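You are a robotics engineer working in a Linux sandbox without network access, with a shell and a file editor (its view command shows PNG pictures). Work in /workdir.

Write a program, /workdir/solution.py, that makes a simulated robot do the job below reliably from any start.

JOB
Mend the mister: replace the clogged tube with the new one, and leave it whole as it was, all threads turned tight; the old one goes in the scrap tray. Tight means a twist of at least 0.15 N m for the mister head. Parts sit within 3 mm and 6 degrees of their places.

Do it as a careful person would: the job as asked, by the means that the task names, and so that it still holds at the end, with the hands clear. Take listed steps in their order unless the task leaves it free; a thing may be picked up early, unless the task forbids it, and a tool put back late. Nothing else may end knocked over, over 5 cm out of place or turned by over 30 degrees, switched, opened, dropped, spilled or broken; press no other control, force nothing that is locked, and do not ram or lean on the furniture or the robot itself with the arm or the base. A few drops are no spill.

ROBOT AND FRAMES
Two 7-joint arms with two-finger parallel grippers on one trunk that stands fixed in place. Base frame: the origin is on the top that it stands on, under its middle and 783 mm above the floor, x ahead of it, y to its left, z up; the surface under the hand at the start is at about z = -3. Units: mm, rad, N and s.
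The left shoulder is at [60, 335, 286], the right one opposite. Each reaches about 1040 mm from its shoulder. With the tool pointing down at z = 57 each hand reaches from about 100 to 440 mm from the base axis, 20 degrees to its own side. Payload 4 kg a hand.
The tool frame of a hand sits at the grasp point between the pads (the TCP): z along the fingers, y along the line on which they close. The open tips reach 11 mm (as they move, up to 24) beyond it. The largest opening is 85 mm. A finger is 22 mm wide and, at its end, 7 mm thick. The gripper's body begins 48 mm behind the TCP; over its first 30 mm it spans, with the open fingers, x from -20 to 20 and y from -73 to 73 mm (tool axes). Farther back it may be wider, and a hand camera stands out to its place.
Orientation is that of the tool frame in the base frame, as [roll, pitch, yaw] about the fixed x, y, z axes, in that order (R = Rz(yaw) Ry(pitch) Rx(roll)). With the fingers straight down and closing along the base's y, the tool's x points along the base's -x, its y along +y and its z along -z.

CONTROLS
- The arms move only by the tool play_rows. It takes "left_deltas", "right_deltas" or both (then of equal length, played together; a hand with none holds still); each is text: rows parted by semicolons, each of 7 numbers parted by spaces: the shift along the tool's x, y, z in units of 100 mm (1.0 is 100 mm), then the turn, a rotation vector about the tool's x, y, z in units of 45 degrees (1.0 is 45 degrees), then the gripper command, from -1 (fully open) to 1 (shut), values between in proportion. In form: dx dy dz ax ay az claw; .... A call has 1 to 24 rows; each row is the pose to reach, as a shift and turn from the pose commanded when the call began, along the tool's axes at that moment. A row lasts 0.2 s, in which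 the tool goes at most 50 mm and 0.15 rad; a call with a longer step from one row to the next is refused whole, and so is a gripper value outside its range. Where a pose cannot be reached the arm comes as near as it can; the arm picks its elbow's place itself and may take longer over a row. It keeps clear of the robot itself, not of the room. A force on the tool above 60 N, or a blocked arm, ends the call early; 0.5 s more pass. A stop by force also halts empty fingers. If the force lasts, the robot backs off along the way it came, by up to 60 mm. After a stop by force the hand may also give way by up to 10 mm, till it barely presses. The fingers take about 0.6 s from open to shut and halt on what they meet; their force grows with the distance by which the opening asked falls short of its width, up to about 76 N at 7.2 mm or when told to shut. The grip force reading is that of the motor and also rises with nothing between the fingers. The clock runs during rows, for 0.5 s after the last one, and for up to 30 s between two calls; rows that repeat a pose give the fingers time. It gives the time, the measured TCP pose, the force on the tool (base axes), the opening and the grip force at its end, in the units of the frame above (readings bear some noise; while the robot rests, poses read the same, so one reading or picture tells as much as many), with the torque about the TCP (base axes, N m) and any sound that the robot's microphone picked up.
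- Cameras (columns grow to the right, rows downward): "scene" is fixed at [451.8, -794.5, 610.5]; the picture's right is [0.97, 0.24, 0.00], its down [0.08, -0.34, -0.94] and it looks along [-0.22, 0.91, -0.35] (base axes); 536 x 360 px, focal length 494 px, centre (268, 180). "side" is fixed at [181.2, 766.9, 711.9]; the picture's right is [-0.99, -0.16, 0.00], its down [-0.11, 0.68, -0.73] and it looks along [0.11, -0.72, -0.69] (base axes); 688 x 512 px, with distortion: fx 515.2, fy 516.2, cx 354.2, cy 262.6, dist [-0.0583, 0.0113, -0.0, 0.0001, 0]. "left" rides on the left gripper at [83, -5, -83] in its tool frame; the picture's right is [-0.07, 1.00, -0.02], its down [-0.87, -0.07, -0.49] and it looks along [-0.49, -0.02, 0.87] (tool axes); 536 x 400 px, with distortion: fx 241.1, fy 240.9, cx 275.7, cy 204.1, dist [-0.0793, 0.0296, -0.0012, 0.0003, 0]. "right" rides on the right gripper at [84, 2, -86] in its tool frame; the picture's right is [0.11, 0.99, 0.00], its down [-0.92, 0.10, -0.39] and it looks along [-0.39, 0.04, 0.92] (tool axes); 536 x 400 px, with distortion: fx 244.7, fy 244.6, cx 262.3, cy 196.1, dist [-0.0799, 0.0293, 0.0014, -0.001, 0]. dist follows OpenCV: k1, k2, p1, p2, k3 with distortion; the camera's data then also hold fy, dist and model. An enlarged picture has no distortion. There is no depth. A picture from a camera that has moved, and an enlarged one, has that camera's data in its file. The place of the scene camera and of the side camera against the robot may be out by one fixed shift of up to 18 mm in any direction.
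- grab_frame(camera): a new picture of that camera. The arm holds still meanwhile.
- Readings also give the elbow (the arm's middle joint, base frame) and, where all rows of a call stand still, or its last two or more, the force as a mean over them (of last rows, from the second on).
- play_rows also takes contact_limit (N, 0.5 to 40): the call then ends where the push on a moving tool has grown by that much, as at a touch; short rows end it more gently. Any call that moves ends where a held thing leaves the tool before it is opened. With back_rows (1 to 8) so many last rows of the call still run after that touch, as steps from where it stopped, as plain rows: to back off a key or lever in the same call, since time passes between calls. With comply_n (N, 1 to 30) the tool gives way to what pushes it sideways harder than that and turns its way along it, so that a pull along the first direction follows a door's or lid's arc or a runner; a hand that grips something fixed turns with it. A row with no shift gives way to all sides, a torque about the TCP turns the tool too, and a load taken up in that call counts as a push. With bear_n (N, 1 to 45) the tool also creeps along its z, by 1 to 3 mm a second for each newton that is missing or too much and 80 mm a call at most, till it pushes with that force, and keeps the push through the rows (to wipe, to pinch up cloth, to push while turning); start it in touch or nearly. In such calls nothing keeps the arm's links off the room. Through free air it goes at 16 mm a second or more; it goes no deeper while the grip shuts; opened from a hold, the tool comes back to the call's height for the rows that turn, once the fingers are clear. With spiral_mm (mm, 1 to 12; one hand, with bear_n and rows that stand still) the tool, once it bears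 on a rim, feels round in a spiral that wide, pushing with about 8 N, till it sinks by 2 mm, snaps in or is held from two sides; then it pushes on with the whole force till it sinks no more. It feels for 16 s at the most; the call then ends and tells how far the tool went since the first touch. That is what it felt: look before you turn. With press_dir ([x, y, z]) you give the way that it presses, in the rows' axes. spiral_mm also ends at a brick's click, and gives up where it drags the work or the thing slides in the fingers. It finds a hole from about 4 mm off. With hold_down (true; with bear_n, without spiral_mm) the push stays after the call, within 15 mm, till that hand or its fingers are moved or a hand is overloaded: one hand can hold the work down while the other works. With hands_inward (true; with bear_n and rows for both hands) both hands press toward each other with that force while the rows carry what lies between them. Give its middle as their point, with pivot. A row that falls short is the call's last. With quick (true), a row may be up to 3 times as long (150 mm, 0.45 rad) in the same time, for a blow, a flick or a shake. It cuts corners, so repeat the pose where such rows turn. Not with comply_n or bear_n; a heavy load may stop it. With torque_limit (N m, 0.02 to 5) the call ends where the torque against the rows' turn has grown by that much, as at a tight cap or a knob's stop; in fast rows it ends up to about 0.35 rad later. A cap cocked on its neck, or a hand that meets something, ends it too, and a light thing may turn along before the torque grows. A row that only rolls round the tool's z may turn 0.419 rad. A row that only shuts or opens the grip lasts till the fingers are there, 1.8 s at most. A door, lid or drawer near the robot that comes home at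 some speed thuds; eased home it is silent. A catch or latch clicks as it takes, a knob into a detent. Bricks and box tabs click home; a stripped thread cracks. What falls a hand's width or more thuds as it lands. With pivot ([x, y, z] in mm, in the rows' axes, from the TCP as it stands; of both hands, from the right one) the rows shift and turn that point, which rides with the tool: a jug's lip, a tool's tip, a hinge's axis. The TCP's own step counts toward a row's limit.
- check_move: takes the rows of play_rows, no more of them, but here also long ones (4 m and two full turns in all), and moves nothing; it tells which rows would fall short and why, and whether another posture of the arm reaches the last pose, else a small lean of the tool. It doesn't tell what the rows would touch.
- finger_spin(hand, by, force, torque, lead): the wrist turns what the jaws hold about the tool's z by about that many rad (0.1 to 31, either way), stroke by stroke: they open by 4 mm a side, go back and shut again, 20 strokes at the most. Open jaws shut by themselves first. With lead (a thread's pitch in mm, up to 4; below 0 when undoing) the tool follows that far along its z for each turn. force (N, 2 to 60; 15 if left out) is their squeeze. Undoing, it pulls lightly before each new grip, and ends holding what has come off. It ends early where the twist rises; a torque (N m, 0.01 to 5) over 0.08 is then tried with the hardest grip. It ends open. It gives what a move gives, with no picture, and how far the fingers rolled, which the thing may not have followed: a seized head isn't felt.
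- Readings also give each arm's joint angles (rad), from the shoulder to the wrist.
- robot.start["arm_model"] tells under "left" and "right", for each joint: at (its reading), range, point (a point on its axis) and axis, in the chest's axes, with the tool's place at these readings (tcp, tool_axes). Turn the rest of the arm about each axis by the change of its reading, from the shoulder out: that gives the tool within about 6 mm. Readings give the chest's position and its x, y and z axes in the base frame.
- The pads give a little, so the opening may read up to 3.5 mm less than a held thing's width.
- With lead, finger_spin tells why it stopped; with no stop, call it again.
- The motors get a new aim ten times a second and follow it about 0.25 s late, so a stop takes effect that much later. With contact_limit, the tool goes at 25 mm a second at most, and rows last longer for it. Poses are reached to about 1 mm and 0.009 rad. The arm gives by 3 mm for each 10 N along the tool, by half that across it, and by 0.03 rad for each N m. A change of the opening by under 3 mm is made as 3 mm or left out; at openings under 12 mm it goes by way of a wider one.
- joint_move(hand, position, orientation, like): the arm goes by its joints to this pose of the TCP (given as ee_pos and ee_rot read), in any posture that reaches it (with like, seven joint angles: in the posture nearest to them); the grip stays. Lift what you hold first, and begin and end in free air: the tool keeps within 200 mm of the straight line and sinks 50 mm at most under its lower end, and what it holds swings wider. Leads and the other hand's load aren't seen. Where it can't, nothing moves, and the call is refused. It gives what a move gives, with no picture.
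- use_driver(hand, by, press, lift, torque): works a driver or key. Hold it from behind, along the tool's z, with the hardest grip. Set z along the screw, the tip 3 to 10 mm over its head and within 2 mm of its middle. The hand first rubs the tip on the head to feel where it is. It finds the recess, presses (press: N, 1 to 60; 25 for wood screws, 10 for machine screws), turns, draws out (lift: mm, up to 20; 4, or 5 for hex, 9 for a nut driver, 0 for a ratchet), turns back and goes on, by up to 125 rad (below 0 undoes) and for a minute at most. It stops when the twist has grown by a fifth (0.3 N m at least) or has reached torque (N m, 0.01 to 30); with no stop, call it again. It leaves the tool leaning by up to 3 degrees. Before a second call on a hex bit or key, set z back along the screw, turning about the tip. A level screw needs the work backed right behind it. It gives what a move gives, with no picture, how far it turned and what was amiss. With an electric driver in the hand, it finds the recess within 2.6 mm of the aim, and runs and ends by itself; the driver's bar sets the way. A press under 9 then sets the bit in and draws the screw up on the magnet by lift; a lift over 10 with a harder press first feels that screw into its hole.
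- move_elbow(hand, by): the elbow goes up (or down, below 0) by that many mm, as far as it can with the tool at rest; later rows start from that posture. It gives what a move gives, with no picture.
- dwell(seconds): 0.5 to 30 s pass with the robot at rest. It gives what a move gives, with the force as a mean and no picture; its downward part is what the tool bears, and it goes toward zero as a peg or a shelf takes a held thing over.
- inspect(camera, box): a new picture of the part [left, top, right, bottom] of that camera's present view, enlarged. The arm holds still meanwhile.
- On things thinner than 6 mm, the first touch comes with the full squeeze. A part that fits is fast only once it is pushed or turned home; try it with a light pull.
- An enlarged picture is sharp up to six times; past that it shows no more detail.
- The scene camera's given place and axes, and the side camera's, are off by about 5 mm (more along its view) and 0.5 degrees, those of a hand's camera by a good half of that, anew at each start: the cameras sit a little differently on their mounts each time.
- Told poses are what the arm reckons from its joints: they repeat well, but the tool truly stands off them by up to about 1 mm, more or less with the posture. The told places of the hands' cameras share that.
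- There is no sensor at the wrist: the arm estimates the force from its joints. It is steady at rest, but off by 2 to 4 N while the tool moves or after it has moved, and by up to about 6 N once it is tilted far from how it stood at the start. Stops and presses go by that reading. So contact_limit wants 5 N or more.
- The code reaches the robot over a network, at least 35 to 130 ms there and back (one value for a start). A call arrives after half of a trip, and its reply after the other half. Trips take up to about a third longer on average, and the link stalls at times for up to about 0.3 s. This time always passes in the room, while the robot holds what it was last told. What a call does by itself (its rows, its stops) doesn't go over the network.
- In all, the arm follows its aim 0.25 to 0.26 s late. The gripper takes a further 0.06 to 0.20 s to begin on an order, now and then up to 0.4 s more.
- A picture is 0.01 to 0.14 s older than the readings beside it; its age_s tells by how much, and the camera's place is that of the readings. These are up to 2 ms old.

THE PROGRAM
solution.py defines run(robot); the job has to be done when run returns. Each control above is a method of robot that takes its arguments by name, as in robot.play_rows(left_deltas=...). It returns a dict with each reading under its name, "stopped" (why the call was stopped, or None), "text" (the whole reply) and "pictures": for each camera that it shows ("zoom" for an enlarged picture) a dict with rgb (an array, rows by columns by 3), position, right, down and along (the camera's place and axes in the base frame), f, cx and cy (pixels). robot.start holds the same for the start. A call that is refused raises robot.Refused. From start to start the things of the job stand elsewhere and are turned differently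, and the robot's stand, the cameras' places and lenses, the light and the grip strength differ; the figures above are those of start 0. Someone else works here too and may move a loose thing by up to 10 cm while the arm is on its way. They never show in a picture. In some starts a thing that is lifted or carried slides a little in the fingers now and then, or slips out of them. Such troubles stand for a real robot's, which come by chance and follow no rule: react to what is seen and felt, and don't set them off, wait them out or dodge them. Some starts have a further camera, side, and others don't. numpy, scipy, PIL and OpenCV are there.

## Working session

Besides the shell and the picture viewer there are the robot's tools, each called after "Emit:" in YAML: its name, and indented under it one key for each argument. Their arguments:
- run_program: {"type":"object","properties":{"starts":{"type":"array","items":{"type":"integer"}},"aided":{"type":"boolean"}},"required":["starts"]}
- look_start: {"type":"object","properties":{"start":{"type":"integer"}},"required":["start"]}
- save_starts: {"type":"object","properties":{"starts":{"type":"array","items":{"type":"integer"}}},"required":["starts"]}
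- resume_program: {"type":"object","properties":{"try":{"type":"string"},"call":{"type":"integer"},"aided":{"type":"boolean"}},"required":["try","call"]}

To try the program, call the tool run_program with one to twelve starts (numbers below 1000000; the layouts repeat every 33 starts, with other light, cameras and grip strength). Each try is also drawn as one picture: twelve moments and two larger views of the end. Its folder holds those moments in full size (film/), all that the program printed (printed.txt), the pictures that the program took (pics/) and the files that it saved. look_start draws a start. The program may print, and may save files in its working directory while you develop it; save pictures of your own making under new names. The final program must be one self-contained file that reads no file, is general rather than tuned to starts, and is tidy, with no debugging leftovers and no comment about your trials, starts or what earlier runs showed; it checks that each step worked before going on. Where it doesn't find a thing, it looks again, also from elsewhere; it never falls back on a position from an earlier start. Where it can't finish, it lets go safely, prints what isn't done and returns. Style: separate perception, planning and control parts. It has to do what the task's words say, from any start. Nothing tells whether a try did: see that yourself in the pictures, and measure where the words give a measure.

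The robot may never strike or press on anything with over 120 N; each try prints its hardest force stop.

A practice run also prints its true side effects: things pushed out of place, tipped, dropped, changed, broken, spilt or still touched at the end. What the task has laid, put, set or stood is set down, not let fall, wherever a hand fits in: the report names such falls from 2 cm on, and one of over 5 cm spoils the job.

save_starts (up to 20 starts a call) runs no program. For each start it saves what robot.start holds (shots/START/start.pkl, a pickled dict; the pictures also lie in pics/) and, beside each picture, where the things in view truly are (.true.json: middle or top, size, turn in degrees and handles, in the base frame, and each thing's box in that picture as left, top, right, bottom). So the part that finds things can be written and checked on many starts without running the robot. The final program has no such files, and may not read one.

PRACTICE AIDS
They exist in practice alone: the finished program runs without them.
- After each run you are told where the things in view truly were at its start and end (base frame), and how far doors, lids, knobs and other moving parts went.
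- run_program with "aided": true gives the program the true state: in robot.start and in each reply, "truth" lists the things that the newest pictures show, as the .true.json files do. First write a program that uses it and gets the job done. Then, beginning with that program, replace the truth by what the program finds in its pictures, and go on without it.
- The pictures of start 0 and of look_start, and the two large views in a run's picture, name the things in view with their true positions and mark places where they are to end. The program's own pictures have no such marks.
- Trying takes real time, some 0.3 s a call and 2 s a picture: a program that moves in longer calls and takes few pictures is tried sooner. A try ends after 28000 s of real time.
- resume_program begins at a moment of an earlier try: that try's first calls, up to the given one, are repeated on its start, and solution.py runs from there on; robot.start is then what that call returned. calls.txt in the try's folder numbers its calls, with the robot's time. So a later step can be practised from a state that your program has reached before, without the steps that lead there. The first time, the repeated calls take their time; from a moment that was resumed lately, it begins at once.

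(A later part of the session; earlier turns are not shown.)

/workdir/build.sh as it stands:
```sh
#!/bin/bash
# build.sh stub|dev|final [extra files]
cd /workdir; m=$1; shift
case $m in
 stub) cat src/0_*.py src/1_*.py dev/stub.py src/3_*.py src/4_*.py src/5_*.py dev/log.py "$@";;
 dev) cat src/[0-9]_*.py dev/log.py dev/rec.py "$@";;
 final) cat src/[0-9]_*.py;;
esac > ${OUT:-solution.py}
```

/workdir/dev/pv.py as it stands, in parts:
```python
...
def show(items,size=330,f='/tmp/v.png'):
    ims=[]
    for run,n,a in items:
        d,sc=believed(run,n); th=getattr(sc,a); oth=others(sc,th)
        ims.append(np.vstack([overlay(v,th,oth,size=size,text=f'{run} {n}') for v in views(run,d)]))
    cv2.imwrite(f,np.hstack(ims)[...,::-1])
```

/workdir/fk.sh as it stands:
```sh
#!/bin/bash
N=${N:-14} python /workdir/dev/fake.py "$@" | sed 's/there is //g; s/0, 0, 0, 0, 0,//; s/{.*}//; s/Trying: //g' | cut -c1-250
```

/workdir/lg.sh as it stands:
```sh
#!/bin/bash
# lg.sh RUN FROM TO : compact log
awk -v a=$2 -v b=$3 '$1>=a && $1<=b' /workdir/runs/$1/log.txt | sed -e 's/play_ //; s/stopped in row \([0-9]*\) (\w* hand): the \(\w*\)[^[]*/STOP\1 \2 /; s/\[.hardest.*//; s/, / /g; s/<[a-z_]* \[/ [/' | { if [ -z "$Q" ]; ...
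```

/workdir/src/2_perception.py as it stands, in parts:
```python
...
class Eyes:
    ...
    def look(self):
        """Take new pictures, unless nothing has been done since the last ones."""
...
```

```bash
cd /workdir; cat src/5_job.py
```

```text
# =================================================================== the job

ATTEMPTS = 6
FREE_TURNS, THREAD_TURNS, MOST_TURNS = 1.55, 2.25, 3.9
FIT_FORCE = 40.0
STOP_TWIST, FINAL_TWIST, UNDOING_TWIST = 0.35, 0.6, 1.5


class Job:
    """The steps of the repair.  Each begins from what is seen and held, so it can be tried again."""

    def __init__(self, robot):
        self.link = Link(robot)
        self.left, self.right = Hand(self.link, "left"), Hand(self.link, "right")
        self.scene = Scene()
        self.room = Room(self.scene, self.left.pose)
        self.eyes = Eyes(self.link, self.scene, self.left, self.right)
        self.hold, self.stray, self.jammed = None, None, False

    # ---- going, looking and gripping

    def plan(self, hand, **options):
        return Planner(self.room, hand, self.right if hand is self.left else self.left, **options)

    def go(self, hand, choices, what, wrist=None, **options):
        """Take the hand to the beginning of the best of these (route, cost) choices, and give that route."""
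        planner = self.plan(hand)
        for route, posture in self.plan(hand, **options).best(choices, wrist):
            way = planner.way(posture)
            if way is not None:
                hand.travel(way, planner.as_rows(way, route))
                hand.settle(route[0])
                return route
        raise OutOfReach(f"there is no room to {what}")

    def seek(self, thing):
        """Find a thing, from where the hands are or else from other places."""
        if self.right.held:
            self.right.return_to(self.hold)
        places = lookouts((self.left if thing.pose is None else thing).pose[:3, 3], self.scene.table, self.left.held)
        while not self.eyes.locate(thing):
            if not places:
                raise OutOfReach(f"the {thing.name} is not to be seen")
            try:
                self.go(self.left, places.pop(0), "look")
            except Trouble:
                continue
        self.room.admit(thing)

    def reach(self, hand, thing, choices, what, **options):
        """Go before a thing, following it if it has been moved; gives the route as the thing stands now."""
        for _ in range(ATTEMPTS):
            route, before = self.go(hand, choices(), what, **options), thing.pose
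            self.seek(thing)
            route = thing.pose @ np.linalg.inv(before) @ route
            distance, angle = apart(hand.pose, route[0])
            if distance < 12 and angle < 0.2:
                hand.settle(route[0])
                return route
        raise Trouble(f"the {thing.name} does not stay in its place")

    def grip(self, hand, thing, choices, opening, width, **options):
        """Close the fingers on a thing of this width; gives the route: hover, grip and what follows."""
        hand.set_opening(opening)
        route = self.reach(hand, thing, choices, f"grip the {thing.name}", **options)
        hand.feel(route[1])
        if apart(hand.pose, route[1])[0] < 4:
            hand.set_opening(0)
            if abs(hand.width - width) < 4.5:
                hand.take(thing)
                return route
            hand.set_opening(opening)
        hand.move(route[0])
        raise Trouble(f"the fingers missed the {thing.name}")

    def pick(self, part, grips, onward, **options):
        """Take a part in the grip that best suits its onward routes, and lift it."""
        left, rated = self.left, []
        opening, width = grip_sizes(part)
        for grip, cost in grips:
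            if any(picks(part, [(grip, cost)])):
                grasp = np.linalg.inv(grip)
                planner = self.plan(left, load=(part, grasp), **{"opening": width, **options})
                rated.append((grip, cost + planner.rate(for_tool(onward, grasp))[0].min()))
        route = self.grip(left, part, partial(picks, part, rated), opening, width, ignore=[part, *self.scene.stands_under(part)])
        if left.feel(shifted(route[1], 16 * Z), step=2, force=FIT_FORCE) or left.feel(route[2], force=12):
            left.feel(route[1])
            self.let_go(opening)
            raise Trouble(f"the {part.name} is caught")

    def take_up(self, part):
        """Pick a fallen part in any grip in which it can be put aside."""
        self.pick(part, rescue_grips(part), partial(open_places, self.scene, part), graze=5.0)

    def bring(self, choices, what, target=None, **options):
        """Carry the held thing to the beginning of the best of these routes of its own; gives the tool's route."""
        left = self.left
        for _ in range(ATTEMPTS):
            grasp = left.grasp
            if target:
                route = self.reach(left, target, partial(for_tool, choices, grasp), what, **options)
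            else:
                route = self.go(left, for_tool(choices, grasp), what, **options)
            self.eyes.check_grasp(left)
            route = route @ grasp @ np.linalg.inv(left.grasp)
            if apart(grasp, left.grasp)[1] < 0.15:
                left.settle(route[0])
                return route
        raise Trouble(f"the {left.held.name} does not stay still in the fingers")

    def lower(self, goal, beyond):
        """Lower the held thing to a tool pose and on until it touches.  Gives how far above the pose that was."""
        left = self.left
        if not left.feel(shifted(goal, 6 * Z)):
            left.feel(shifted(goal, -beyond * Z), step=1.2, force=6)
        return left.height - goal[2, 3]

    def put_down(self, route, beyond, opening):
        """Lower the held thing along its route and let it go, unless it meets something on the way."""
        if self.lower(route[1], beyond) > 14:
            self.left.move(route[0])
            raise Trouble(f"something is in the way of the {self.left.held.name}")
        self.let_go(opening)

    def put_aside(self):
        """Put the held thing down in the open."""
        left, scene = self.left, self.scene
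        route = self.bring(partial(open_places, scene, left.held), f"put the {left.held.name} down")
        scene.spot_flaws += np.linalg.norm(scene.spots[:, :2] - left.held.position[:2], axis=1) < 50
        self.put_down(route, 10, grip_sizes(left.held)[0])

    def put_in(self, route, slack, complaint):
        """Lower the held thing into or over the neck, feeling for the way if it stops more than `slack` too high."""
        left = self.left
        if slack < self.lower(route[1], 4) < 25:
            left.feel_round(10)
        if left.height - route[1][2, 3] > slack:
            left.move(route[0])
            raise Trouble(complaint)

    def let_go(self, opening):
        """Open the left hand and draw it clear."""
        left = self.left
        left.release(opening)
        left.move(shifted(backed(left.aim, 25), (HOVER - 25) * Z))

    # ---- the steps

    def attempt(self, step, part):
        """Try a step once.  If its part has fallen out of reach, the next try begins by fetching that."""
        scene = self.scene
        if self.stray:
            self.fetch_stray()
        if not self.right.held and part in (scene.head, *self.eyes.riders(scene.bottle)):
            self.stand_back()
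            self.hold_bottle()
        try:
            step()
        except OutOfReach:
            if part and not scene.stands_under(part):
                self.stray = part
            raise

    def stand_back(self):
        self.clear_hands()
        self.go(self.right, right_lookout(self.scene.table), "look at the table", wrist=0.0)
        self.go(self.left, lookouts(LOOKOUT, self.scene.table, None)[0], "look at the table")

    def fetch_stray(self):
        """With the right hand out of the way, move the fallen part into the open."""
        part, scene = self.stray, self.scene
        if not self.left.held:
            self.stand_back()
            self.seek(part)
            if not scene.stands_under(part):
                self.take_up(part)
        if self.left.held:
            self.put_aside()
        self.stray = None

    def find_things(self):
        scene = self.scene
        self.stand_back()
        if not scene.known():
            mister = Thing("mister", bottle_shape(capped=True))
            self.seek(mister)
            scene.bottle.pose, scene.scale = mister.pose, float(mister.scale)
        self.seek(scene.head)
        self.eyes.measure_mister()
        scene.old_tube.pose = scene.bottle.at_height(TUBE_SEAT)
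        for thing in (scene.holder, scene.new_tube, scene.tray):
            self.seek(thing)
        self.eyes.map_table()
        self.room.enclose()

    def hold_bottle(self):
        scene, bottle = self.scene, self.scene.bottle
        self.grip(self.right, bottle, partial(bottle_grips, bottle), FULL_OPENING, 2 * BOTTLE_RADIUS * scene.scale - 1.5,
                  ignore=[bottle, *self.eyes.riders(bottle)])
        self.hold, bottle.height_doubt = self.right.pose, 0.3

    def grip_head(self, sense):
        """Grip the head from above; gives the angle by which it can be turned in this sense (1 tightens, -1 undoes)."""
        left, scene = self.left, self.scene
        if left.held:
            self.let_go(max(HEAD_OPENING, left.width + 12))
        return stroke_angle(self.grip(left, scene.head, partial(head_strokes, scene.head, sense), *grip_sizes(scene.head),
                                      ignore=[scene.head, scene.bottle, *scene.tubes]))

    def lift_head_off(self):
        """Pull lightly on the held head.  Tells whether it came off."""
        left, seat = self.left, self.left.aim
        caught = left.feel(backed(seat, 9), step=1.5, force=6) or left.feel(backed(seat, 50))
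        if caught:
            left.feel(seat, step=1.5)
        return not caught

    def unscrew_head(self):
        """Undo the head stroke by stroke until a light pull lifts it off."""
        scene = self.scene
        angle, turns, stiff = self.grip_head(-1), 0.0, False
        while turns < MOST_TURNS:
            risen = scene.height_on(scene.head, scene.bottle) > THREAD_START - 2
            if (risen or stiff or turns > THREAD_TURNS) and self.lift_head_off():
                return
            if turns:
                angle = self.grip_head(-1)
            stiff = self.left.roll(-angle, ROW_JOINT_STEP, PITCH * scene.scale, torque_limit=UNDOING_TWIST)
            turns += angle / TURN
        raise Trouble("the mister head does not come off")

    def park_head(self):
        left, scene = self.left, self.scene
        if not left.held:
            self.seek(scene.head)
        if scene.head_on_thread():
            self.unscrew_head()
        elif not left.held and scene.stands_under(scene.head):
            self.take_up(scene.head)
        if left.held:
            self.put_aside()
        self.seek(scene.old_tube)
        self.eyes.align_bottle(scene.old_tube)

    def scrap_old_tube(self):
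        left, scene = self.left, self.scene
        tube, lays = scene.old_tube, partial(tray_lays, scene.tray, scene.old_tube)
        if left.held is not tube:
            self.seek(tube)
            if scene.in_tray(tube):
                return
            self.pick(tube, stub_grips(tube, LAYING_LEANS), lays, opening=LAY_OPENING)
        route = self.bring(lays, "lay the tube in the tray", scene.tray, opening=LAY_OPENING)
        self.put_down(route, 1, LAY_OPENING)
        tube.pose = tube.lying()
        self.seek(tube)
        if not scene.in_tray(tube):
            raise Trouble("the clogged tube does not lie in the tray")

    def fit_new_tube(self):
        left, scene = self.left, self.scene
        tube, ways_in = scene.new_tube, partial(tube_insertions, scene.bottle)
        if left.held is not tube:
            self.seek(tube)
            self.pick(tube, stub_grips(tube, FITTING_LEANS), ways_in, ignore=[scene.bottle])
        route = self.bring(ways_in, "put the tube in", scene.bottle, ignore=[scene.bottle])
        self.put_in(route, 9, "the new tube does not go into the bottle")
        left.feel(shifted(left.aim, (route[1][2, 3] - 9 - left.height) * Z), step=1.2, force=FIT_FORCE)
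        left.move(shifted(left.aim, (left.height - left.aim[2, 3]) * Z))
        self.let_go(STUB_OPENING)
        self.seek(tube)
        if not scene.seated(tube, TUBE_SEAT):
            raise Trouble("the new tube does not sit in the neck")

    def tighten(self, stroke, quick):
        """Turn the held head in.  Tells whether it came tight: then the twist has been built up to its final value."""
        left = self.left
        slack = np.clip(left.twist, 0, 0.2)
        for angle in [stroke] if quick else [stroke / 3] * 3:
            stopped = left.roll(angle, angle / 23, PITCH * self.scene.scale, torque_limit=STOP_TWIST)
            if stopped or left.twist - slack > STOP_TWIST:
                for _ in range(15):
                    if left.twist - slack < FINAL_TWIST:
                        left.roll(0.014, 0.01)
                if left.twist - slack > STOP_TWIST:
                    return True
        return False

    def put_head_on(self):
        """Set the head on the neck.  Gives the angle by which it can be turned in without a new grip."""
        left, scene = self.left, self.scene
        head, bottle = scene.head, scene.bottle
        ways_on, ignore = partial(head_insertions, bottle), [bottle, scene.new_tube]
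        if not left.held:
            self.pick(head, head_grips(head), ways_on, ignore=ignore)
        route = self.bring(ways_on, "put the head on", bottle, ignore=ignore)
        self.put_in(route, 3.6 * scene.scale, "the mister head does not go onto the neck")
        return stroke_angle(route) if on_tool_axis(left.grasp) else 0.0

    def screw_head_on(self):
        left, scene = self.left, self.scene
        if self.jammed:
            self.unscrew_head()
            self.jammed = False
        if not left.held:
            self.seek(scene.head)
        fresh = not scene.head_on_thread()
        angle, turns = fresh and self.put_head_on() or self.grip_head(1), 0.0
        while not self.tighten(angle, quick=fresh and turns + angle / TURN < FREE_TURNS):
            turns += angle / TURN
            if turns > MOST_TURNS:
                raise Trouble("the mister head does not come tight")
            angle = self.grip_head(1)
        self.let_go(HEAD_OPENING)
        self.seek(scene.head)
        self.jammed = not scene.seated(scene.head, HEAD_SEAT)
        if self.jammed:
            raise Trouble("the mister head came tight before it was home")

    def clear_hands(self):
        right = self.right
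        if right.held:
            right.return_to(self.hold)
            right.release(FULL_OPENING)
            right.move(shifted(right.aim, 8 * Z - HOVER * level(azimuth_of(right.aim[:3, 2]))), step=12)

    def give_up(self):
        """Put down what the left hand holds, and take both hands clear."""
        left = self.left
        try:
            if left.held:
                left.feel(shifted(left.aim, (self.scene.table - left.height) * Z))
                self.let_go(left.width + 20)
            self.stand_back()
        except Trouble as trouble:
            print(f"The hands are not clear: {trouble}.")


def run(robot):
    job = Job(robot)
    head, old_tube, new_tube = job.scene.parts
    steps = [("find the things", job.find_things, None),
             ("hold the bottle", job.hold_bottle, None),
             ("take the head off", job.park_head, head),
             ("put the clogged tube in the scrap tray", job.scrap_old_tube, old_tube),
             ("put the new tube in", job.fit_new_tube, new_tube),
             ("screw the head on tight", job.screw_head_on, head),
             ("let go of the bottle", job.clear_hands, None)]
    for number, (name, step, part) in enumerate(steps):
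        for _ in range(ATTEMPTS):
            try:
                job.attempt(step, part)
                break
            except Trouble as trouble:
                print(f"Trying to {name}: {trouble}.")
        else:
            job.give_up()
            print("Not done: " + "; ".join(name for name, *_ in steps[number:]) + ".")
            return
    print("Done: the new tube is in, the head is tight and the clogged tube lies in the scrap tray.")
```

```bash
cd /workdir; cat dev/fake.py | head -150; (./fk.sh "range(33)" > /tmp/fk_all.txt 2>&1 &) ; sleep 1
```

```text
"""Kinematic stand-in for the robot: tests planning and the job's logic on saved layouts."""
import os
os.environ['OMP_NUM_THREADS']=os.environ['OPENBLAS_NUM_THREADS']='1'
import sys,pickle,time,subprocess,importlib.util,traceback,numpy as np
sys.path.insert(0,'/workdir/dev')
from vis import truth
from scipy.spatial.transform import Rotation
def module():
    f=f'/tmp/sol_{os.getpid()}.py'
    subprocess.run(['/workdir/build.sh','stub'],env=dict(os.environ,OUT=f))
    spec=importlib.util.spec_from_file_location('S',f); S=importlib.util.module_from_spec(spec); spec.loader.exec_module(S); S.Eyes.RECORD=False
    return S
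S=module(); pose=S.pose; Z=S.Z
SH=[S.tube_shape('brown','brown'),S.head_shape()]
import warnings; warnings.simplefilter('ignore')
class Fake:
    class Refused(Exception): pass
    def __init__(s,n,move=None):
        d=pickle.load(open(f'/workdir/shots/{n}/start.pkl','rb')); t=truth(n); d['pictures']={}
        s.start=d; s.t=0; s.arm={h:S.Arm(d,h) for h in('left','right')}
        s.q={h:np.array(d[h+'_joint angles']) for h in s.arm}; s.w={h:85. for h in s.arm}
        s.aim={h:s.tool(h) for h in s.arm}; d.update(s.reply())
        s.s=k=t['mister bottle']['size'][2]/128; z=t['mister bottle']['foot_top_z'][0]; s.z=z
        xy={'b':np.array(t['mister bottle']['centre'][:2]),'h':np.array(t['tube holder']['centre'][:2]),'t':np.array(t['scrap']['top'][:2])}
        yaw=np.radians(t['scrap']['yaw']); s.size=[t['scrap']['size'][0]+7,t['scrap']['size'][1]+7,30]
        s.lose=None; s.note=''
        if isinstance(move,str): s.lose={'h':'mister head','o':'clogged tube','n':'new tube'}[move[0]]; s.rng=np.random.default_rng(int(move[1:])*100+n); move=None
        if move is not None:
            r=np.random.default_rng(move*100+n)
            for _ in range(200):
                new=dict(xy); w=r.choice(list('bht')); new[w]=xy[w]+r.uniform(40,100)*S.level(r.uniform(0,7))[:2]
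                out=lambda p:np.linalg.norm(np.maximum(0,np.abs((p-new['t'])@pose(turn=Z*yaw)[:2,:2])-np.array(s.size[:2])/2))
                if np.linalg.norm(new['b']-new['h'])>75 and out(new['b'])>45 and out(new['h'])>35 and out(np.array([60,330]))>70 and new['t'][1]<xy['t'][1]+20 and new['b'][1]>xy['b'][1]-40 and np.linalg.norm(new[w]-[60,330])>120: xy=new;break
        s.xy=xy
        B=pose((*xy['b'],z)); H=pose((*xy['h'],z)); s.thread=0.
        s.P={'mister bottle':B,'tube holder':H,'scrap tray':pose((*xy['t'],z),Z*yaw),'mister head':B@pose(Z*115*k,Z*np.radians(t['mister head']['yaw']+180+(move or 0)*77)),
             'clogged tube':B@pose(Z*10*k),'new tube':H@pose(Z*5.7*k)}
        s.held=None; s.swings=0
    def fall(s):
        if not(s.held and s.held==s.lose): return
        r=s.rng; home=s.xy['h' if s.held=='new tube' else 'b']; now=s.P[s.held][:2,3]
        if np.linalg.norm(now-home)<60: return
        sc=S.Scene(); sc.scale=s.s; sc.tray.scale=np.array(s.size)/S.TRAY_SIZE; T=dict(zip(s.P,(sc.bottle,sc.holder,sc.tray,sc.head,sc.old_tube,sc.new_tube))); th=T[s.held]
        rb=np.vstack([S.gripper_balls(s.w['right']),S.finger_balls(s.w['right'])]); rb[:,:3]=S.place(s.tool('right'),rb[:,:3])
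        tb=sc.tray.balls(s.P['scrap tray'])
        O=np.vstack([t.balls(s.P[n]) for n,t in T.items() if t is not th]+[rb,s.arm['left'].column,tb-(0,0,20,0)])
        turns=th.shape.rests; turn=turns[r.choice([0,1,2,3] if len(turns)>2 else [0,0,0,1])]
        while 1:
            rest=pose(turn=Z*r.uniform(0,7))@turn@pose(-Z*20)
            P=S.shifted(rest,(*(home+(now-home)*r.uniform(0,1.)+r.normal(0,30,2)),s.z+th.depth(rest))); b=th.balls(P)
            if (S.cdist(b[:,:3],O[:,:3])-O[:,3]-b[:,3:]).min()>0: break
        s.note=f'tilt {np.degrees(S.tilt_of(P)):.0f} at {b[:,:2].mean(0).round()}'; s.fell=P; s.P[s.held]=P; s.held=s.lose=None; s.w['left']=0.
    def tool(s,h): return s.arm[h].forward(s.q[h][None])[0][0]
    def reply(s,stopped=None,text=''):
        if hasattr(s,'held'): s.fall()
        r={'t':round(s.t,1),'stopped':stopped,'text':text}
        for h in s.arm:
            T=s.tool(h); m=max(0,-(getattr(s,'thread',0) or 0))*14*(s.held=='mister head' if hasattr(s,'held') else 0)
            r.update({h+'_ee_pos':T[:3,3].round(1).tolist(),h+'_ee_rot':Rotation.from_matrix(T[:3,:3]).as_euler('xyz'),h+'_joint angles':s.q[h],h+'_grip_width':round(s.w[h],1),h+'_contact_force':0,h+'_moment':[0,0,round(m if h=='left' else -m,2)]})
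        return r
    def grab_frame(s,camera):
        return dict(pictures={},truth=[dict(name=n,pose=P.copy(),centre=P[:3,3],yaw=0,tilt=0,size=s.size if 'tray' in n else [0,0,128*s.s],foot_top_z=[s.z]) for n,P in s.P.items() if n!='clogged tube' or s.thread is None])
    def joint_move(s,hand,position,orientation,like):
        s.t+=np.abs(s.q[hand]-like).max()/0.3; s.q[hand]=np.array(like); s.aim[hand]=s.tool(hand); s.swings+=1
        if hand=='left' and s.held: s.P[s.held]=s.tool(hand)@s.grasp
        return s.reply()
    def play_rows(s,left_deltas=None,right_deltas=None,contact_limit=None,torque_limit=None,**k):
        h='left' if left_deltas else 'right'; rows=np.array([[float(v) for v in r.split()] for r in (left_deltas or right_deltas).split(';')])
        A=prev=s.aim[h]; s.t+=.6; goals=[A@pose(r[:3]*100,r[3:6]*np.pi/4) for r in rows]
        for g in goals:
            d,a=S.offset(prev,g); prev=g
            if np.linalg.norm(d)>50 or np.linalg.norm(a)>(0.419 if np.linalg.norm(a[:2])<1e-3 else 0.15): raise s.Refused('long step')
        for r,g in zip(rows,goals):
            s.t+=.2; q,ok=s.arm[h].solve(g[None],s.q[h][None],8)
            if not ok[0] or s.arm[h].margin(q).min()<0: s.aim[h]=s.tool(h); return s.reply(text='out of reach')
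            if h=='left' and s.held:
                new=g@s.grasp; d,a=S.offset(s.P[s.held],new); B=s.P['mister bottle']; rel=np.linalg.inv(B)@new; over=np.hypot(*rel[:2,3])<5
                if s.held=='mister head' and s.thread is not None:
                    if d[2]>0.9: return s.reply('touch')
                    s.thread+=a[2]
                    if s.thread>2.2*S.TURN+0.01: s.thread=None
                    elif s.thread<-0.03 and torque_limit: s.q[h]=q[0]; s.aim[h]=g; s.P[s.held]=new; return s.reply('torque')
                elif contact_limit and new[2,3]<s.P[s.held][2,3] and (rel[2,3]<(121.6*s.s if s.held=='mister head' else 10*s.s)-.1 if over else S.Thing('',SH[s.held=='mister head'],s.s).depth(rel)>.1):
                    if s.held=='mister head' and over: s.thread=2.2*S.TURN
                    return s.reply('touch')
                s.P[s.held]=new
            s.q[h]=q[0]; s.aim[h]=g; w=(1-r[6])/2*85
            if h=='right': s.w[h]=max(w,58*s.s); continue
            if s.held and w>s.w[h]:
                if s.held=='clogged tube' and S.tilt_of(s.P[s.held])>1: s.drop=S.place(s.P[s.held],np.array([[0,0,120*s.s]]))[0,2]-s.z-4-13*s.s; P=s.P[s.held]; hd=S.level(S.azimuth_of(P[:3,2])); s.P[s.held]=S.frame(P[:3,3],np.cross(hd,Z),S.unit(hd+.07*Z))
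                s.held=None
            if not s.held:
                s.w[h]=w
                for n,z,wd in(('mister head',50,24),('clogged tube',135,12),('new tube',135,12),('mister head',11,36),('clogged tube',7,12),('new tube',7,12)):
                    if w<wd and np.linalg.norm(S.place(s.P[n],np.array([[0,0,z*s.s]]))[0]-(g@pose(Z*16))[:3,3])<17:
                        s.held=n; s.grasp=np.linalg.inv(g)@s.P[n]; s.w[h]=wd*s.s
                        if 1: s.leans=getattr(s,'leans',[])+[int(round(np.degrees(np.arctan2(-s.grasp[0,2],-s.grasp[2,2]))))]
                        break
        return s.reply()
def one(a):
    import io,contextlib
    n,move=a
    os.makedirs(f'/tmp/fake/{n}_{move}',exist_ok=True); os.chdir(f'/tmp/fake/{n}_{move}'); open('log.txt','w')
    f=Fake(n,move); t=time.process_time(); out=io.StringIO()
    with contextlib.redirect_stdout(out):
        try: S.run(f)
        except Exception: print(' '.join(traceback.format_exc().split())[-260:])
    pickle.dump(dict(P=f.P,s=f.s,size=f.size,fell=getattr(f,'fell',None),z=f.z),open('end.pkl','wb'))
    lines=list(dict.fromkeys('Trying:'+l.split(':')[-1] for l in out.getvalue().split('\n') if l and 'slipped' not in l and not l.startswith(('Done','Not done'))))
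    return f"{n} {move} {'ok' if 'Done' in out.getvalue() else 'FAIL '+str({k:v.round().tolist() for k,v in f.xy.items()})} t={f.t:.0f} cpu={time.process_time()-t:.0f} swings={f.swings} leans={getattr(f,'leans',0)} drop={getattr(f,'drop',-1):.0f} {f.note} "+' '.join(lines)
if __name__=='__main__':
    from multiprocessing import Pool
    ns=eval(sys.argv[1]); moves=eval(sys.argv[2]) if len(sys.argv)>2 else [None]
    import re,collections
    with Pool(2) as p: R=p.map(one,[(n,m) if isinstance(n,int) else n for m in moves for n in ns],1)
    open('/tmp/fake/all.txt','w').write('\n'.join(R))
    bad=[r for r in R if 'FAIL' in r or 'Trying' in r]; print(len(R),'runs',len(bad),'with trouble',sum('FAIL' in r for r in R),'failed')
    for r in [r for r in bad if "FAIL" in r or os.environ.get("ALL")][:int(os.environ.get('N',10))]: print(r[:420])
    for k in('t','cpu','swings','drop'): print(k,np.percentile([float(re.search(rf' {k}=(\S+)',r).group(1)) for r in R if 'FAIL' not in r] or [0],[0,50,90,100]),end='; ')
    if len(sys.argv)<3 and not bad: print(collections.Counter(re.search(r'leans=(.*?) drop',r).group(1) for r in R))
```

```bash
cd /workdir; for i in $(seq 56); do if pgrep -f dev/fake.py >/dev/null; then sleep 10; else break; fi; done; cat /tmp/fk_all.txt
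```

```text
33 runs 0 with trouble 0 failed
t [352.  370.  384.8 390. ]; cpu [ 8.  9. 10. 11.]; swings [14. 18. 22. 27.]; drop [10. 17. 24. 30.]; Counter()
```

```bash
cd /workdir; ./lg.sh 023_start3 245 300 | head -90
```

```text
245 t 503.7 move<settle<go [1] R [300.0 -40.0 305.4] F [2.2 -0.8 1.0] Mz 0.23 0.16 w 84.8 q7 -0.6  
246 t 506.6 travel<_t<go [11] L [288.6 260.1 334.8] F [-1.1 1.2 -1.4] Mz 0.24 0.23 w 0.0 q7 -0.3  
247 t 507.3 move<settle<go [1] L [288.5 260.2 334.4] F [-1.2 1.2 -1.3] Mz 0.23 0.22 w 0.0 q7 -0.3  
248 t 508.1 move<settle<go [1] L [289.4 260.6 335.3] F [-0.4 0.5 -0.7] Mz 0.18 0.2 w 0.0 q7 -0.3  
251 t 539.7 set_opening<grip<pick [3] L [289.8 259.7 335.2] F [0.3 0.3 -0.4] Mz 0.02 0.24 w 48.4 q7 -0.3  
252 t 542.3 joint move_joints<swing<travel [] L [348.7 305.5 92.1] F [1.7 -0.6 2.8] Mz 0.23 0.24 w 48.4 q7 -0.1  
253 t 543.0 move<settle<go [1] L [349.1 305.4 92.6] F [1.6 -0.6 2.6] Mz 0.15 0.24 w 48.4 q7 -0.1  
256 t 544.9 move<settle<reach [1] L [351.6 304.6 90.3] F [0.4 -2.1 1.7] Mz 0.15 0.23 w 48.4 q7 -0.2  
257 t 545.6 move<settle<reach [1] L [352.7 307.0 89.4] F [0.3 -1.7 1.0] Mz 0.13 0.23 w 48.4 q7 -0.2  
258 t 548.8 feel<_f<grip [13 8.0] L [334.2 299.8 27.3] F [-0.3 -1.7 1.3] Mz 0.12 0.25 w 48.4 q7 -0.1  
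259 t 550.2 set_opening<grip<pick [3] L [334.4 300.3 27.6] F [1.2 -1.4 0.9] Mz 0.13 0.26 w 35.1 q7 -0.1  
260 t 552.5 feel<_f<pick [9 40.0] L [334.8 300.8 43.1] F [-0.6 -2.4 -0.2] Mz -0.17 0.24 w 35.1 q7 -0.1  
261 t 555.1 feel<_f<pick [10 12] L [336.2 298.7 92.1] F [0.3 0.2 -0.1] Mz 0.1 0.22 w 35.1 q7 -0.2  
262 t 556.9 travel<_t<go [3] L [355.6 324.0 76.9] F [0.6 -0.3 -0.3] Mz 0.17 0.22 w 35.1 q7 -0.0  
263 t 557.7 move<settle<go [1] L [355.3 323.9 76.9] F [0.7 -0.4 -0.4] Mz 0.16 0.2 w 35.1 q7 -0.0  
264 t 558.6 move<settle<go [1] L [354.8 323.9 77.8] F [-0.5 1.3 -0.1] Mz 0.19 0.22 w 35.1 q7 -0.0  
267 t 561.0 move<settle<bring [1] L [354.5 323.6 78.6] F [0.0 -0.8 -0.4] Mz -0.08 0.21 w 35.1 q7 -0.0  
268 t 563.2 feel<_f<lower [8 8.0] L [354.7 322.5 39.3] F [0.6 -0.5 0.0] Mz 0.43 0.21 w 35.1 q7 -0.0  
269 t 566.2 feel<_f<lower [14 6] L [354.9 323.3 28.4] F [-1.6 0.4 2.1] Mz 0.25 0.22 w 35.1 q7 -0.0 STOP12 force ["stopped in row 12 (left hand): the force on the tool changed by as much as was asked; the commanded pose now lies on
270 t 567.8 set_opening<release<let_go [3] L [354.9 323.3 28.3] F [-1.3 0.3 1.4] Mz 0.24 0.17 w 48.9 q7 -0.0  
271 t 568.9 move<let_go<put_down [3] L [361.2 323.0 92.9] F [0.1 1.2 -0.2] Mz 0.23 0.19 w 48.9 q7 -0.0  
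272 t 569.7 travel<_t<go [1] R [300.0 -40.0 305.4] F [2.1 -0.9 1.0] Mz 0.19 0.07 w 84.8 q7 -0.6  
273 t 570.5 move<settle<go [1] R [300.0 -40.0 305.4] F [2.2 -0.7 1.1] Mz 0.22 0.08 w 84.8 q7 -0.6  
274 t 573.0 travel<_t<go [9] L [289.1 260.2 335.5] F [1.6 -0.3 -0.5] Mz 0.18 0.19 w 48.9 q7 -0.3  
275 t 573.8 move<settle<go [1] L [288.5 260.4 334.8] F [1.6 -0.2 -0.8] Mz 0.23 0.2 w 48.9 q7 -0.3  
276 t 574.5 move<settle<go [1] L [290.9 260.3 334.3] F [0.2 0.5 0.7] Mz 0.05 0.2 w 48.9 q7 -0.3  
277 t 578.8 joint move_joints<swing<travel [] R [327.9 121.9 77.5] F [2.2 -2.3 0.0] Mz 0.23 0.06 w 84.8 q7 0.3  
278 t 579.6 move<settle<go [1] R [328.3 121.8 78.1] F [2.0 -2.2 0.1] Mz 0.21 0.05 w 84.8 q7 0.3  
281 t 581.4 move<settle<reach [1] R [325.3 121.6 78.3] F [1.5 -2.2 0.2] Mz 0.18 0.05 w 84.8 q7 0.3  
282 t 584.8 feel<_f<grip [14 8.0] R [339.1 185.1 69.9] F [1.6 -2.0 0.3] Mz 0.26 0.04 w 84.8 q7 0.2  
283 t 586.4 set_opening<grip<hold_bottle [3] R [338.7 185.5 70.0] F [1.5 -1.8 0.3] Mz 0.25 0.04 w 54.7 q7 0.2  
286 t 589.9 travel<_t<go [10] L [389.2 321.1 79.7] F [0.5 0.9 1.6] Mz 0.05 0.25 w 48.9 q7 -0.0  
287 t 590.7 move<settle<go [1] L [389.0 320.9 80.2] F [0.6 1.0 1.4] Mz 0.06 0.27 w 48.9 q7 -0.0  
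290 t 592.0 move<settle<reach [1] L [391.4 320.4 80.4] F [-0.8 0.2 1.3] Mz 0.18 0.25 w 48.9 q7 -0.0  
291 t 595.4 feel<_f<grip [14 8.0] L [356.5 319.6 25.7] F [-0.5 2.5 3.0] Mz 0.34 0.27 w 48.9 q7 -0.0  
292 t 597.0 set_opening<grip<pick [3] L [357.3 319.1 26.9] F [-0.6 -0.3 7.6] Mz 0.16 0.25 w 34.9 q7 -0.0  
293 t 599.3 feel<_f<pick [9 40.0] L [357.1 319.4 41.4] F [0.4 -0.4 0.5] Mz 0.1 0.23 w 34.4 q7 -0.0  
294 t 601.9 feel<_f<pick [10 12] L [357.8 318.4 90.2] F [-0.5 -1.1 -2.2] Mz -0.11 0.25 w 34.4 q7 -0.0  
295 t 606.9 joint move_joints<swing<travel [] L [340.8 279.8 203.0] F [-1.1 -1.9 1.0] Mz -0.11 0.25 w 34.4 q7 1.3  
296 t 611.9 joint move_joints<swing<travel [] L [350.0 202.7 166.8] F [0.3 -2.9 1.3] Mz -0.12 0.26 w 34.4 q7 2.8  
297 t 612.7 move<settle<go [1] L [350.0 202.8 167.0] F [0.5 -2.9 1.3] Mz -0.13 0.26 w 34.4 q7 2.8  
300 t 613.9 move<settle<reach [1] L [349.9 204.7 166.6] F [0.8 -3.4 0.9] Mz -0.24 0.24 w 34.4 q7 2.8  
```

```bash
cd /workdir; W=150 ./lg.sh 023_start3 300 330 | head -60; tail -20 runs/023_start3/see.txt | cut -c1-220; cat dev/pv.py; cat dev/rec.py
```

```text
300 t 613.9 move<settle<reach [1] L [349.9 204.7 166.6] F [0.8 -3.4 0.9] Mz -0.24 0.24 w 34.4 q7 2.8  
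303 t 616.7 travel<_t<go [6] L [354.8 203.8 178.3] F [-1.6 -0.8 1.5] Mz -0.01 0.27 w 34.4 q7 2.6  
304 t 617.5 move<settle<go [1] L [354.8 203.9 178.2] F [-1.6 -0.6 1.5] Mz -0.01 0.26 w 34.4 q7 2.6  
307 t 618.8 move<settle<reach [1] L [355.1 203.0 178.3] F [-1.8 -0.3 1.4] Mz 0.22 0.26 w 34.4 q7 2.6  
310 t 620.5 move<settle<bring [1] L [355.0 203.7 177.8] F [-1.4 -1.0 2.3] Mz 0.22 0.26 w 34.4 q7 2.7  
311 t 621.9 feel<_f<lower [6 8.0] L [354.4 203.3 171.0] F [0.4 -1.7 1.1] Mz 0.17 0.19 w 34.4 q7 2.7 STOP4 force ["stopped in row 4 (left hand): the fo
312 t 622.6 move<put_in<put_head_on [1] L [355.8 203.9 178.5] F [-0.4 -2.0 1.2] Mz 0.0 0.19 w 34.4 q7 2.7  
313 t 623.5 travel<_t<go [1] L [355.8 203.8 178.6] F [-0.4 -2.0 1.3] Mz -0.01 0.2 w 34.4 q7 2.7  
314 t 624.3 move<settle<go [1] L [355.8 203.8 178.6] F [-0.5 -2.0 1.2] Mz 0.0 0.2 w 34.4 q7 2.7  
315 t 625.1 move<settle<go [1] L [354.5 203.3 178.2] F [0.7 -0.8 0.9] Mz 0.05 0.19 w 34.4 q7 2.6  
318 t 626.4 move<settle<reach [1] L [354.6 203.4 178.1] F [0.5 -1.9 1.1] Mz -0.06 0.19 w 34.4 q7 2.6  
321 t 627.9 move<settle<bring [1] L [355.0 203.4 178.0] F [0.5 -1.3 0.0] Mz 0.01 0.21 w 34.4 q7 2.6  
322 t 629.2 feel<_f<lower [6 8.0] L [354.5 203.5 170.8] F [0.6 -0.3 2.8] Mz 0.21 0.22 w 34.4 q7 2.7 STOP4 force ["stopped in row 4 (left hand): the fo
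323 t 630.0 move<put_in<put_head_on [1] L [355.1 203.8 177.3] F [0.5 -0.7 2.0] Mz -0.06 0.21 w 34.4 q7 2.6  
324 t 630.8 travel<_t<go [1] L [355.0 203.8 177.2] F [0.5 -0.6 2.0] Mz -0.06 0.25 w 34.4 q7 2.6  
325 t 631.6 move<settle<go [1] L [355.0 203.8 177.2] F [0.4 -0.6 2.0] Mz -0.06 0.24 w 34.4 q7 2.6  
328 t 632.9 move<settle<reach [1] L [355.0 203.8 177.2] F [0.4 -0.6 2.1] Mz -0.06 0.23 w 34.4 q7 2.6  
L27 c191 locat mister head True 0s | head*1 0.41/376 d0.7 E2.0
L28 c201 locat mister head True 1s | bottle*1 0.56/164 | holder*1 0.69/131 | tray*1 0.67/145 | head*1 0.42/251 d1.2 E1.8
L29 c206 locat mister head True 1s | bottle*1 0.65/178 | holder*1 0.61/164 | tray*1 0.59/115 | head*1 0.41/345 d1.7 E1.6
L30 c222 locat mister head True 18s | bottle*1 0.57/164 | holder*1 0.67/131 | tray*1 0.68/145 | head*1 0.11/222 | head*29 0.17/217 | head*12 0.34/252 new E5.4
L31 c228 locat mister head True 1s | bottle*1 0.67/145 | holder*1 0.66/171 | tray*1 0.58/104 | head*1 0.42/345 d4.2 E2.7
L32 c239 check mister head None 1s | head*1 0.58/306 | head*5 0.59/306 d2.2 E2.0
L33 c250 locat mister head True 17s | bottle*1 0.54/163 | holder*1 0.73/131 | tray*1 0.68/145 | head*1 0.12/222 | head*29 0.18/221 | head*12 0.63/179 new E5.8
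L34 c255 locat mister head True 1s | bottle*1 0.59/226 | holder*1 0.56/156 | tray*1 0.58/146 | head*1 0.67/300 d4.8 E2.7
L35 c266 check mister head None 1s | head*1 0.54/309 | head*5 0.56/306 d1.7 E1.7
L36 c280 locat bottle True 1s | holder*1 0.72/168 | tray*1 0.62/199 | head*1 0.52/155 | bottle*1 0.63/258 d0.8 E3.9 s0.967
L37 c285 locat mister head True 0s | bottle*1 0.46/208 | holder*1 0.72/192 | tray*1 0.64/168 | head*1 0.54/156 d5.3 E1.4
L38 c289 locat mister head True 0s | bottle*1 0.55/273 | holder*1 0.70/213 | tray*1 0.54/132 | head*1 0.47/268 d1.3 E1.2
L39 c299 locat bottle True 0s | holder*1 0.74/120 | tray*1 0.63/134 | bottle*1 0.48/198 d0.9 E3.3 s0.967
L40 c302 check mister head None 1s | head*1 0.20/316 | head*5 0.28/259 d10.7 E2.3
L41 c306 locat bottle True 0s | holder*1 0.77/184 | tray*1 0.63/205 | bottle*1 0.45/166 d0.3 E3.4 s0.967
L42 c309 check mister head None 1s | head*1 0.29/264 | head*5 0.30/310 d0.9 E2.4
L43 c317 locat bottle True 0s | holder*1 0.78/198 | tray*1 0.63/201 | bottle*1 0.46/168 d0.2 E3.3 s0.967
L44 c320 check mister head None 1s | head*1 0.29/262 | head*5 0.33/277 d0.2 E1.7
L45 c327 locat bottle True 0s | holder*1 0.78/198 | tray*1 0.64/205 | bottle*1 0.46/170 d0.1 E3.2 s0.967
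L46 c330 check mister head None 1s | head*1 0.30/265 | head*5 0.31/311 d0.3 E2.2
"""helpers to test perception on recorded looks"""
import os
os.environ['OMP_NUM_THREADS']=os.environ['OPENBLAS_NUM_THREADS']='1'
import sys; sys.path.insert(0,'/workdir/dev')
from rd import *
cv2.setNumThreads(1)
np.set_printoptions(precision=1,suppress=True,linewidth=220)
S=module(0,1,2)
def hand_balls(d):
    out=[]
    for h in('left','right'):
        w=d['readings'][h+'_grip_width']; b=np.vstack([S.gripper_balls(w),S.finger_balls(w)]); b[:,:3]=S.place(tool(d,h),b[:,:3]); out.append(b)
    return np.vstack(out)
CAL={}
def views(run,d):
    if run not in CAL:
        d1=look(run,1); CAL[run]={}
        for c in('left','right'):
            v=S.View(d1['pics'][c],tool(d1,c),hand_balls(d1)); CAL[run][c]=(S.mounting_error(v,d1['readings'][c+'_grip_width']),S.white_point(v.rgb))
    out=[]
    for c in('left','right'):
        v=S.View(d['pics'][c],tool(d,c),hand_balls(d)); v.calibrate(*(d['cal'][c=='right'] if 'cal' in d else CAL[run][c])); out.append(v)
    return out
def true_scene(run,d):
    sc=S.Scene(); sc.scale=s=true_scale(run)
    for n,a in NAMES.items(): getattr(sc,a).pose=true_pose(S,d,n,s)
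    if 'scrap tray' in d['truth']: sc.tray.scale=d['truth']['scrap tray']['size']/S.TRAY_SIZE
    return sc
def others(sc,thing): return [p for t in sc.known() if t is not thing and t is not sc.tray for p in t.solids()]
def overlay(v,g,oth,size=380,text='',extra=None):
    P=S.outline(g,v,oth)[0]
    if len(P)<3: P=g.balls(g.pose)[:,:3]
    uv=v.pixels(P)[0]; c=(uv.min(0)+uv.max(0))/2; h=min(max(np.ptp(uv,axis=0).max()*.6,25),270); k=size/(2*h)
    M=np.array([[k,0,size/2-k*c[0]],[0,k,size/2-k*c[1]]])
    im=cv2.warpAffine(bright(v.rgb,.7),M,(size,size),flags=cv2.INTER_CUBIC)
    for q in uv: cv2.circle(im,tuple((M@(*q,1)*16).astype(int)),14,(255,0,255),-1,cv2.LINE_AA,4)
    return label(im,text)
def believed(run,n):
    """scene as believed after look n (taken from the next record)"""
    d=look(run,n); e=look(run,n+1) if n<count(run) else d; sc=S.Scene(); sc.scale=e['scale']; sc.tray.scale=e['tray']; sc.table=e['table']
    for t in(sc.bottle,sc.head,sc.holder,sc.tray,*sc.tubes):
        t.pose=e['belief'].get(t.name)
        if t.name in(d['held'],e['held']): t.pose=d['belief'].get(t.name)
    return d,sc
def show(items,size=330,f='/tmp/v.png'):
    ims=[]
    for run,n,a in items:
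        d,sc=believed(run,n); th=getattr(sc,a); oth=others(sc,th)
        ims.append(np.vstack([overlay(v,th,oth,size=size,text=f'{run} {n}') for v in views(run,d)]))
    cv2.imwrite(f,np.hstack(ims)[...,::-1])

# ===== look recorder (development)
import pickle, time
_TN = {'bottle': 'mister bottle'}
_call2 = Link.call
def _keeping(self, control, **a):
    r = _call2(self, control, **a)
    if control == 'grab_frame':
        if a['camera'] == 'left': self.pics, self.truth = {}, {}
        self.pics[a['camera']] = r['pictures'][a['camera']]
        self.truth.update({t['name']: t for t in r.get('truth') or []})
    return r
Link.call = _keeping
def _note(*a): print(*a, file=open('see.txt', 'a'))
def _wrap(name):
    inner = getattr(Eyes, name)
    def outer(self, arg):
        thing = getattr(arg, 'held', arg); fresh = self.readings is not self.link.readings
        t = time.process_time(); self.look()
        if fresh:
            self.count = getattr(self, 'count', 0) + 1; left, right = self.hands
            pickle.dump(dict(thing=thing.name, pics={c: dict(p, rgb=cv2.imencode('.png', p['rgb'])[1]) for c, p in self.link.pics.items()}, truth=self.link.truth,
                             readings={k: v for k, v in self.link.readings.items() if k not in ('pictures', 'truth')}, held=left.held and left.held.name, grasp=left.grasp, holding=bool(right.held),
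                             belief={t.name: t.pose for t in self.scene.known()}, scale=self.scene.scale, tray=self.scene.tray.scale, table=self.scene.table,
                             cal=[np.median(c, 0) for c in self.calibrations.values()]), open('look%03d.pkl' % self.count, 'wb'))
        self.notes = []; r = inner(self, arg)
        _note('L%d c%d' % (self.count, self.link.n), name[:5], thing.name, r, '%.0fs' % (time.process_time() - t), '|', ' | '.join(self.notes))
        return r
    setattr(Eyes, name, outer)
_wrap('locate'); _wrap('check_grasp')
_best, _believe = Eyes.best_of, Eyes.believe
def _best_of(self, thing, guesses):
    g = _best(self, thing, guesses)
    if guesses: self.notes.append('%s*%d %.2f/%d' % (thing.name.split()[-1] if 'tube' != thing.name[-4:] else thing.name[:3], len(guesses), g.evidence, g.seen))
    return g
def _believed(self, thing, guess):
    if thing.pose is not None: self.notes[-1] += ' d%.1f' % np.linalg.norm(guess.balls(guess.pose)[:, :3] - thing.balls(thing.pose)[:, :3], axis=1).max()
    else: self.notes[-1] += ' new'
    t = self.link.truth.get(_TN.get(thing.name, thing.name))
    if t:
        c = place(guess.pose, np.array([[14.75, 0, 30] if thing is self.scene.head else [0, 0, thing.shape.corners[:, 2].max() / 2]]) * guess.scale)[0]
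        self.notes[-1] += ' E%.1f' % np.linalg.norm(c - t['centre'])
    if thing is self.scene.bottle: self.notes[-1] += ' s%.3f' % guess.scale
    _believe(self, thing, guess)
Eyes.best_of, Eyes.believe = _best_of, _believed
```

```bash
cd /workdir; python -c "
import sys; sys.path.insert(0,'dev')
from pv import *
show([('023_start3',38,'head'),('023_start3',40,'head'),('023_start3',42,'head')],size=380)
d=look('023_start3',42)
for k,v in d['truth'].items(): print(k,{a:v[a] for a in ('centre','tilt','yaw') if a in v})
print(d['belief']['mister head'].round(2)); print(d['belief']['bottle'].round(2)); print(d['belief']['new tube'].round(2))
np.set_printoptions(precision=2); print(d['grasp'])
"
```

```text
mister bottle {'centre': [340.0, 194.0, 55.0], 'tilt': 0, 'yaw': -177.0}
new tube {'centre': [340.0, 193.0, 71.0], 'tilt': 0, 'yaw': 27.0}
mister head {'centre': [332.0, 203.0, 176.0], 'tilt': 16, 'yaw': -39.0}
clogged tube {'centre': [187.0, 343.0, 7.0], 'tilt': 87, 'yaw': -171.0}
scrap {'yaw': -84.0}
tube holder {'centre': [284.0, 321.0, 35.0], 'tilt': 0, 'yaw': -126.0}
scrap tray {'centre': [188.0, 323.0, 7.0], 'tilt': 0, 'yaw': -84.0}
white napkin {'centre': [540.0, 249.0, -6.0]}
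iron rest {'centre': [324.0, -101.0, 6.0], 'tilt': 0, 'yaw': -81.0}
[[ -0.6  -0.8   0.  340.5]
 [  0.8  -0.6  -0.  191.8]
 [  0.   -0.    1.  150. ]
 [  0.    0.    0.    1. ]]
[[ -0.4   0.9   0.  340.3]
 [ -0.9  -0.4   0.  191.9]
 [  0.    0.    1.   -4.3]
 [  0.    0.    0.    1. ]]
[[ -0.4   0.9  -0.  340.5]
 [ -0.9  -0.4   0.  191.7]
 [  0.    0.    1.    5. ]
 [  0.    0.    0.    1. ]]
[[-0.01  0.81  0.59 -1.62]
 [ 1.   -0.    0.01 -0.41]
 [ 0.01  0.59 -0.81 33.7 ]
 [ 0.    0.    0.    1.  ]]
```

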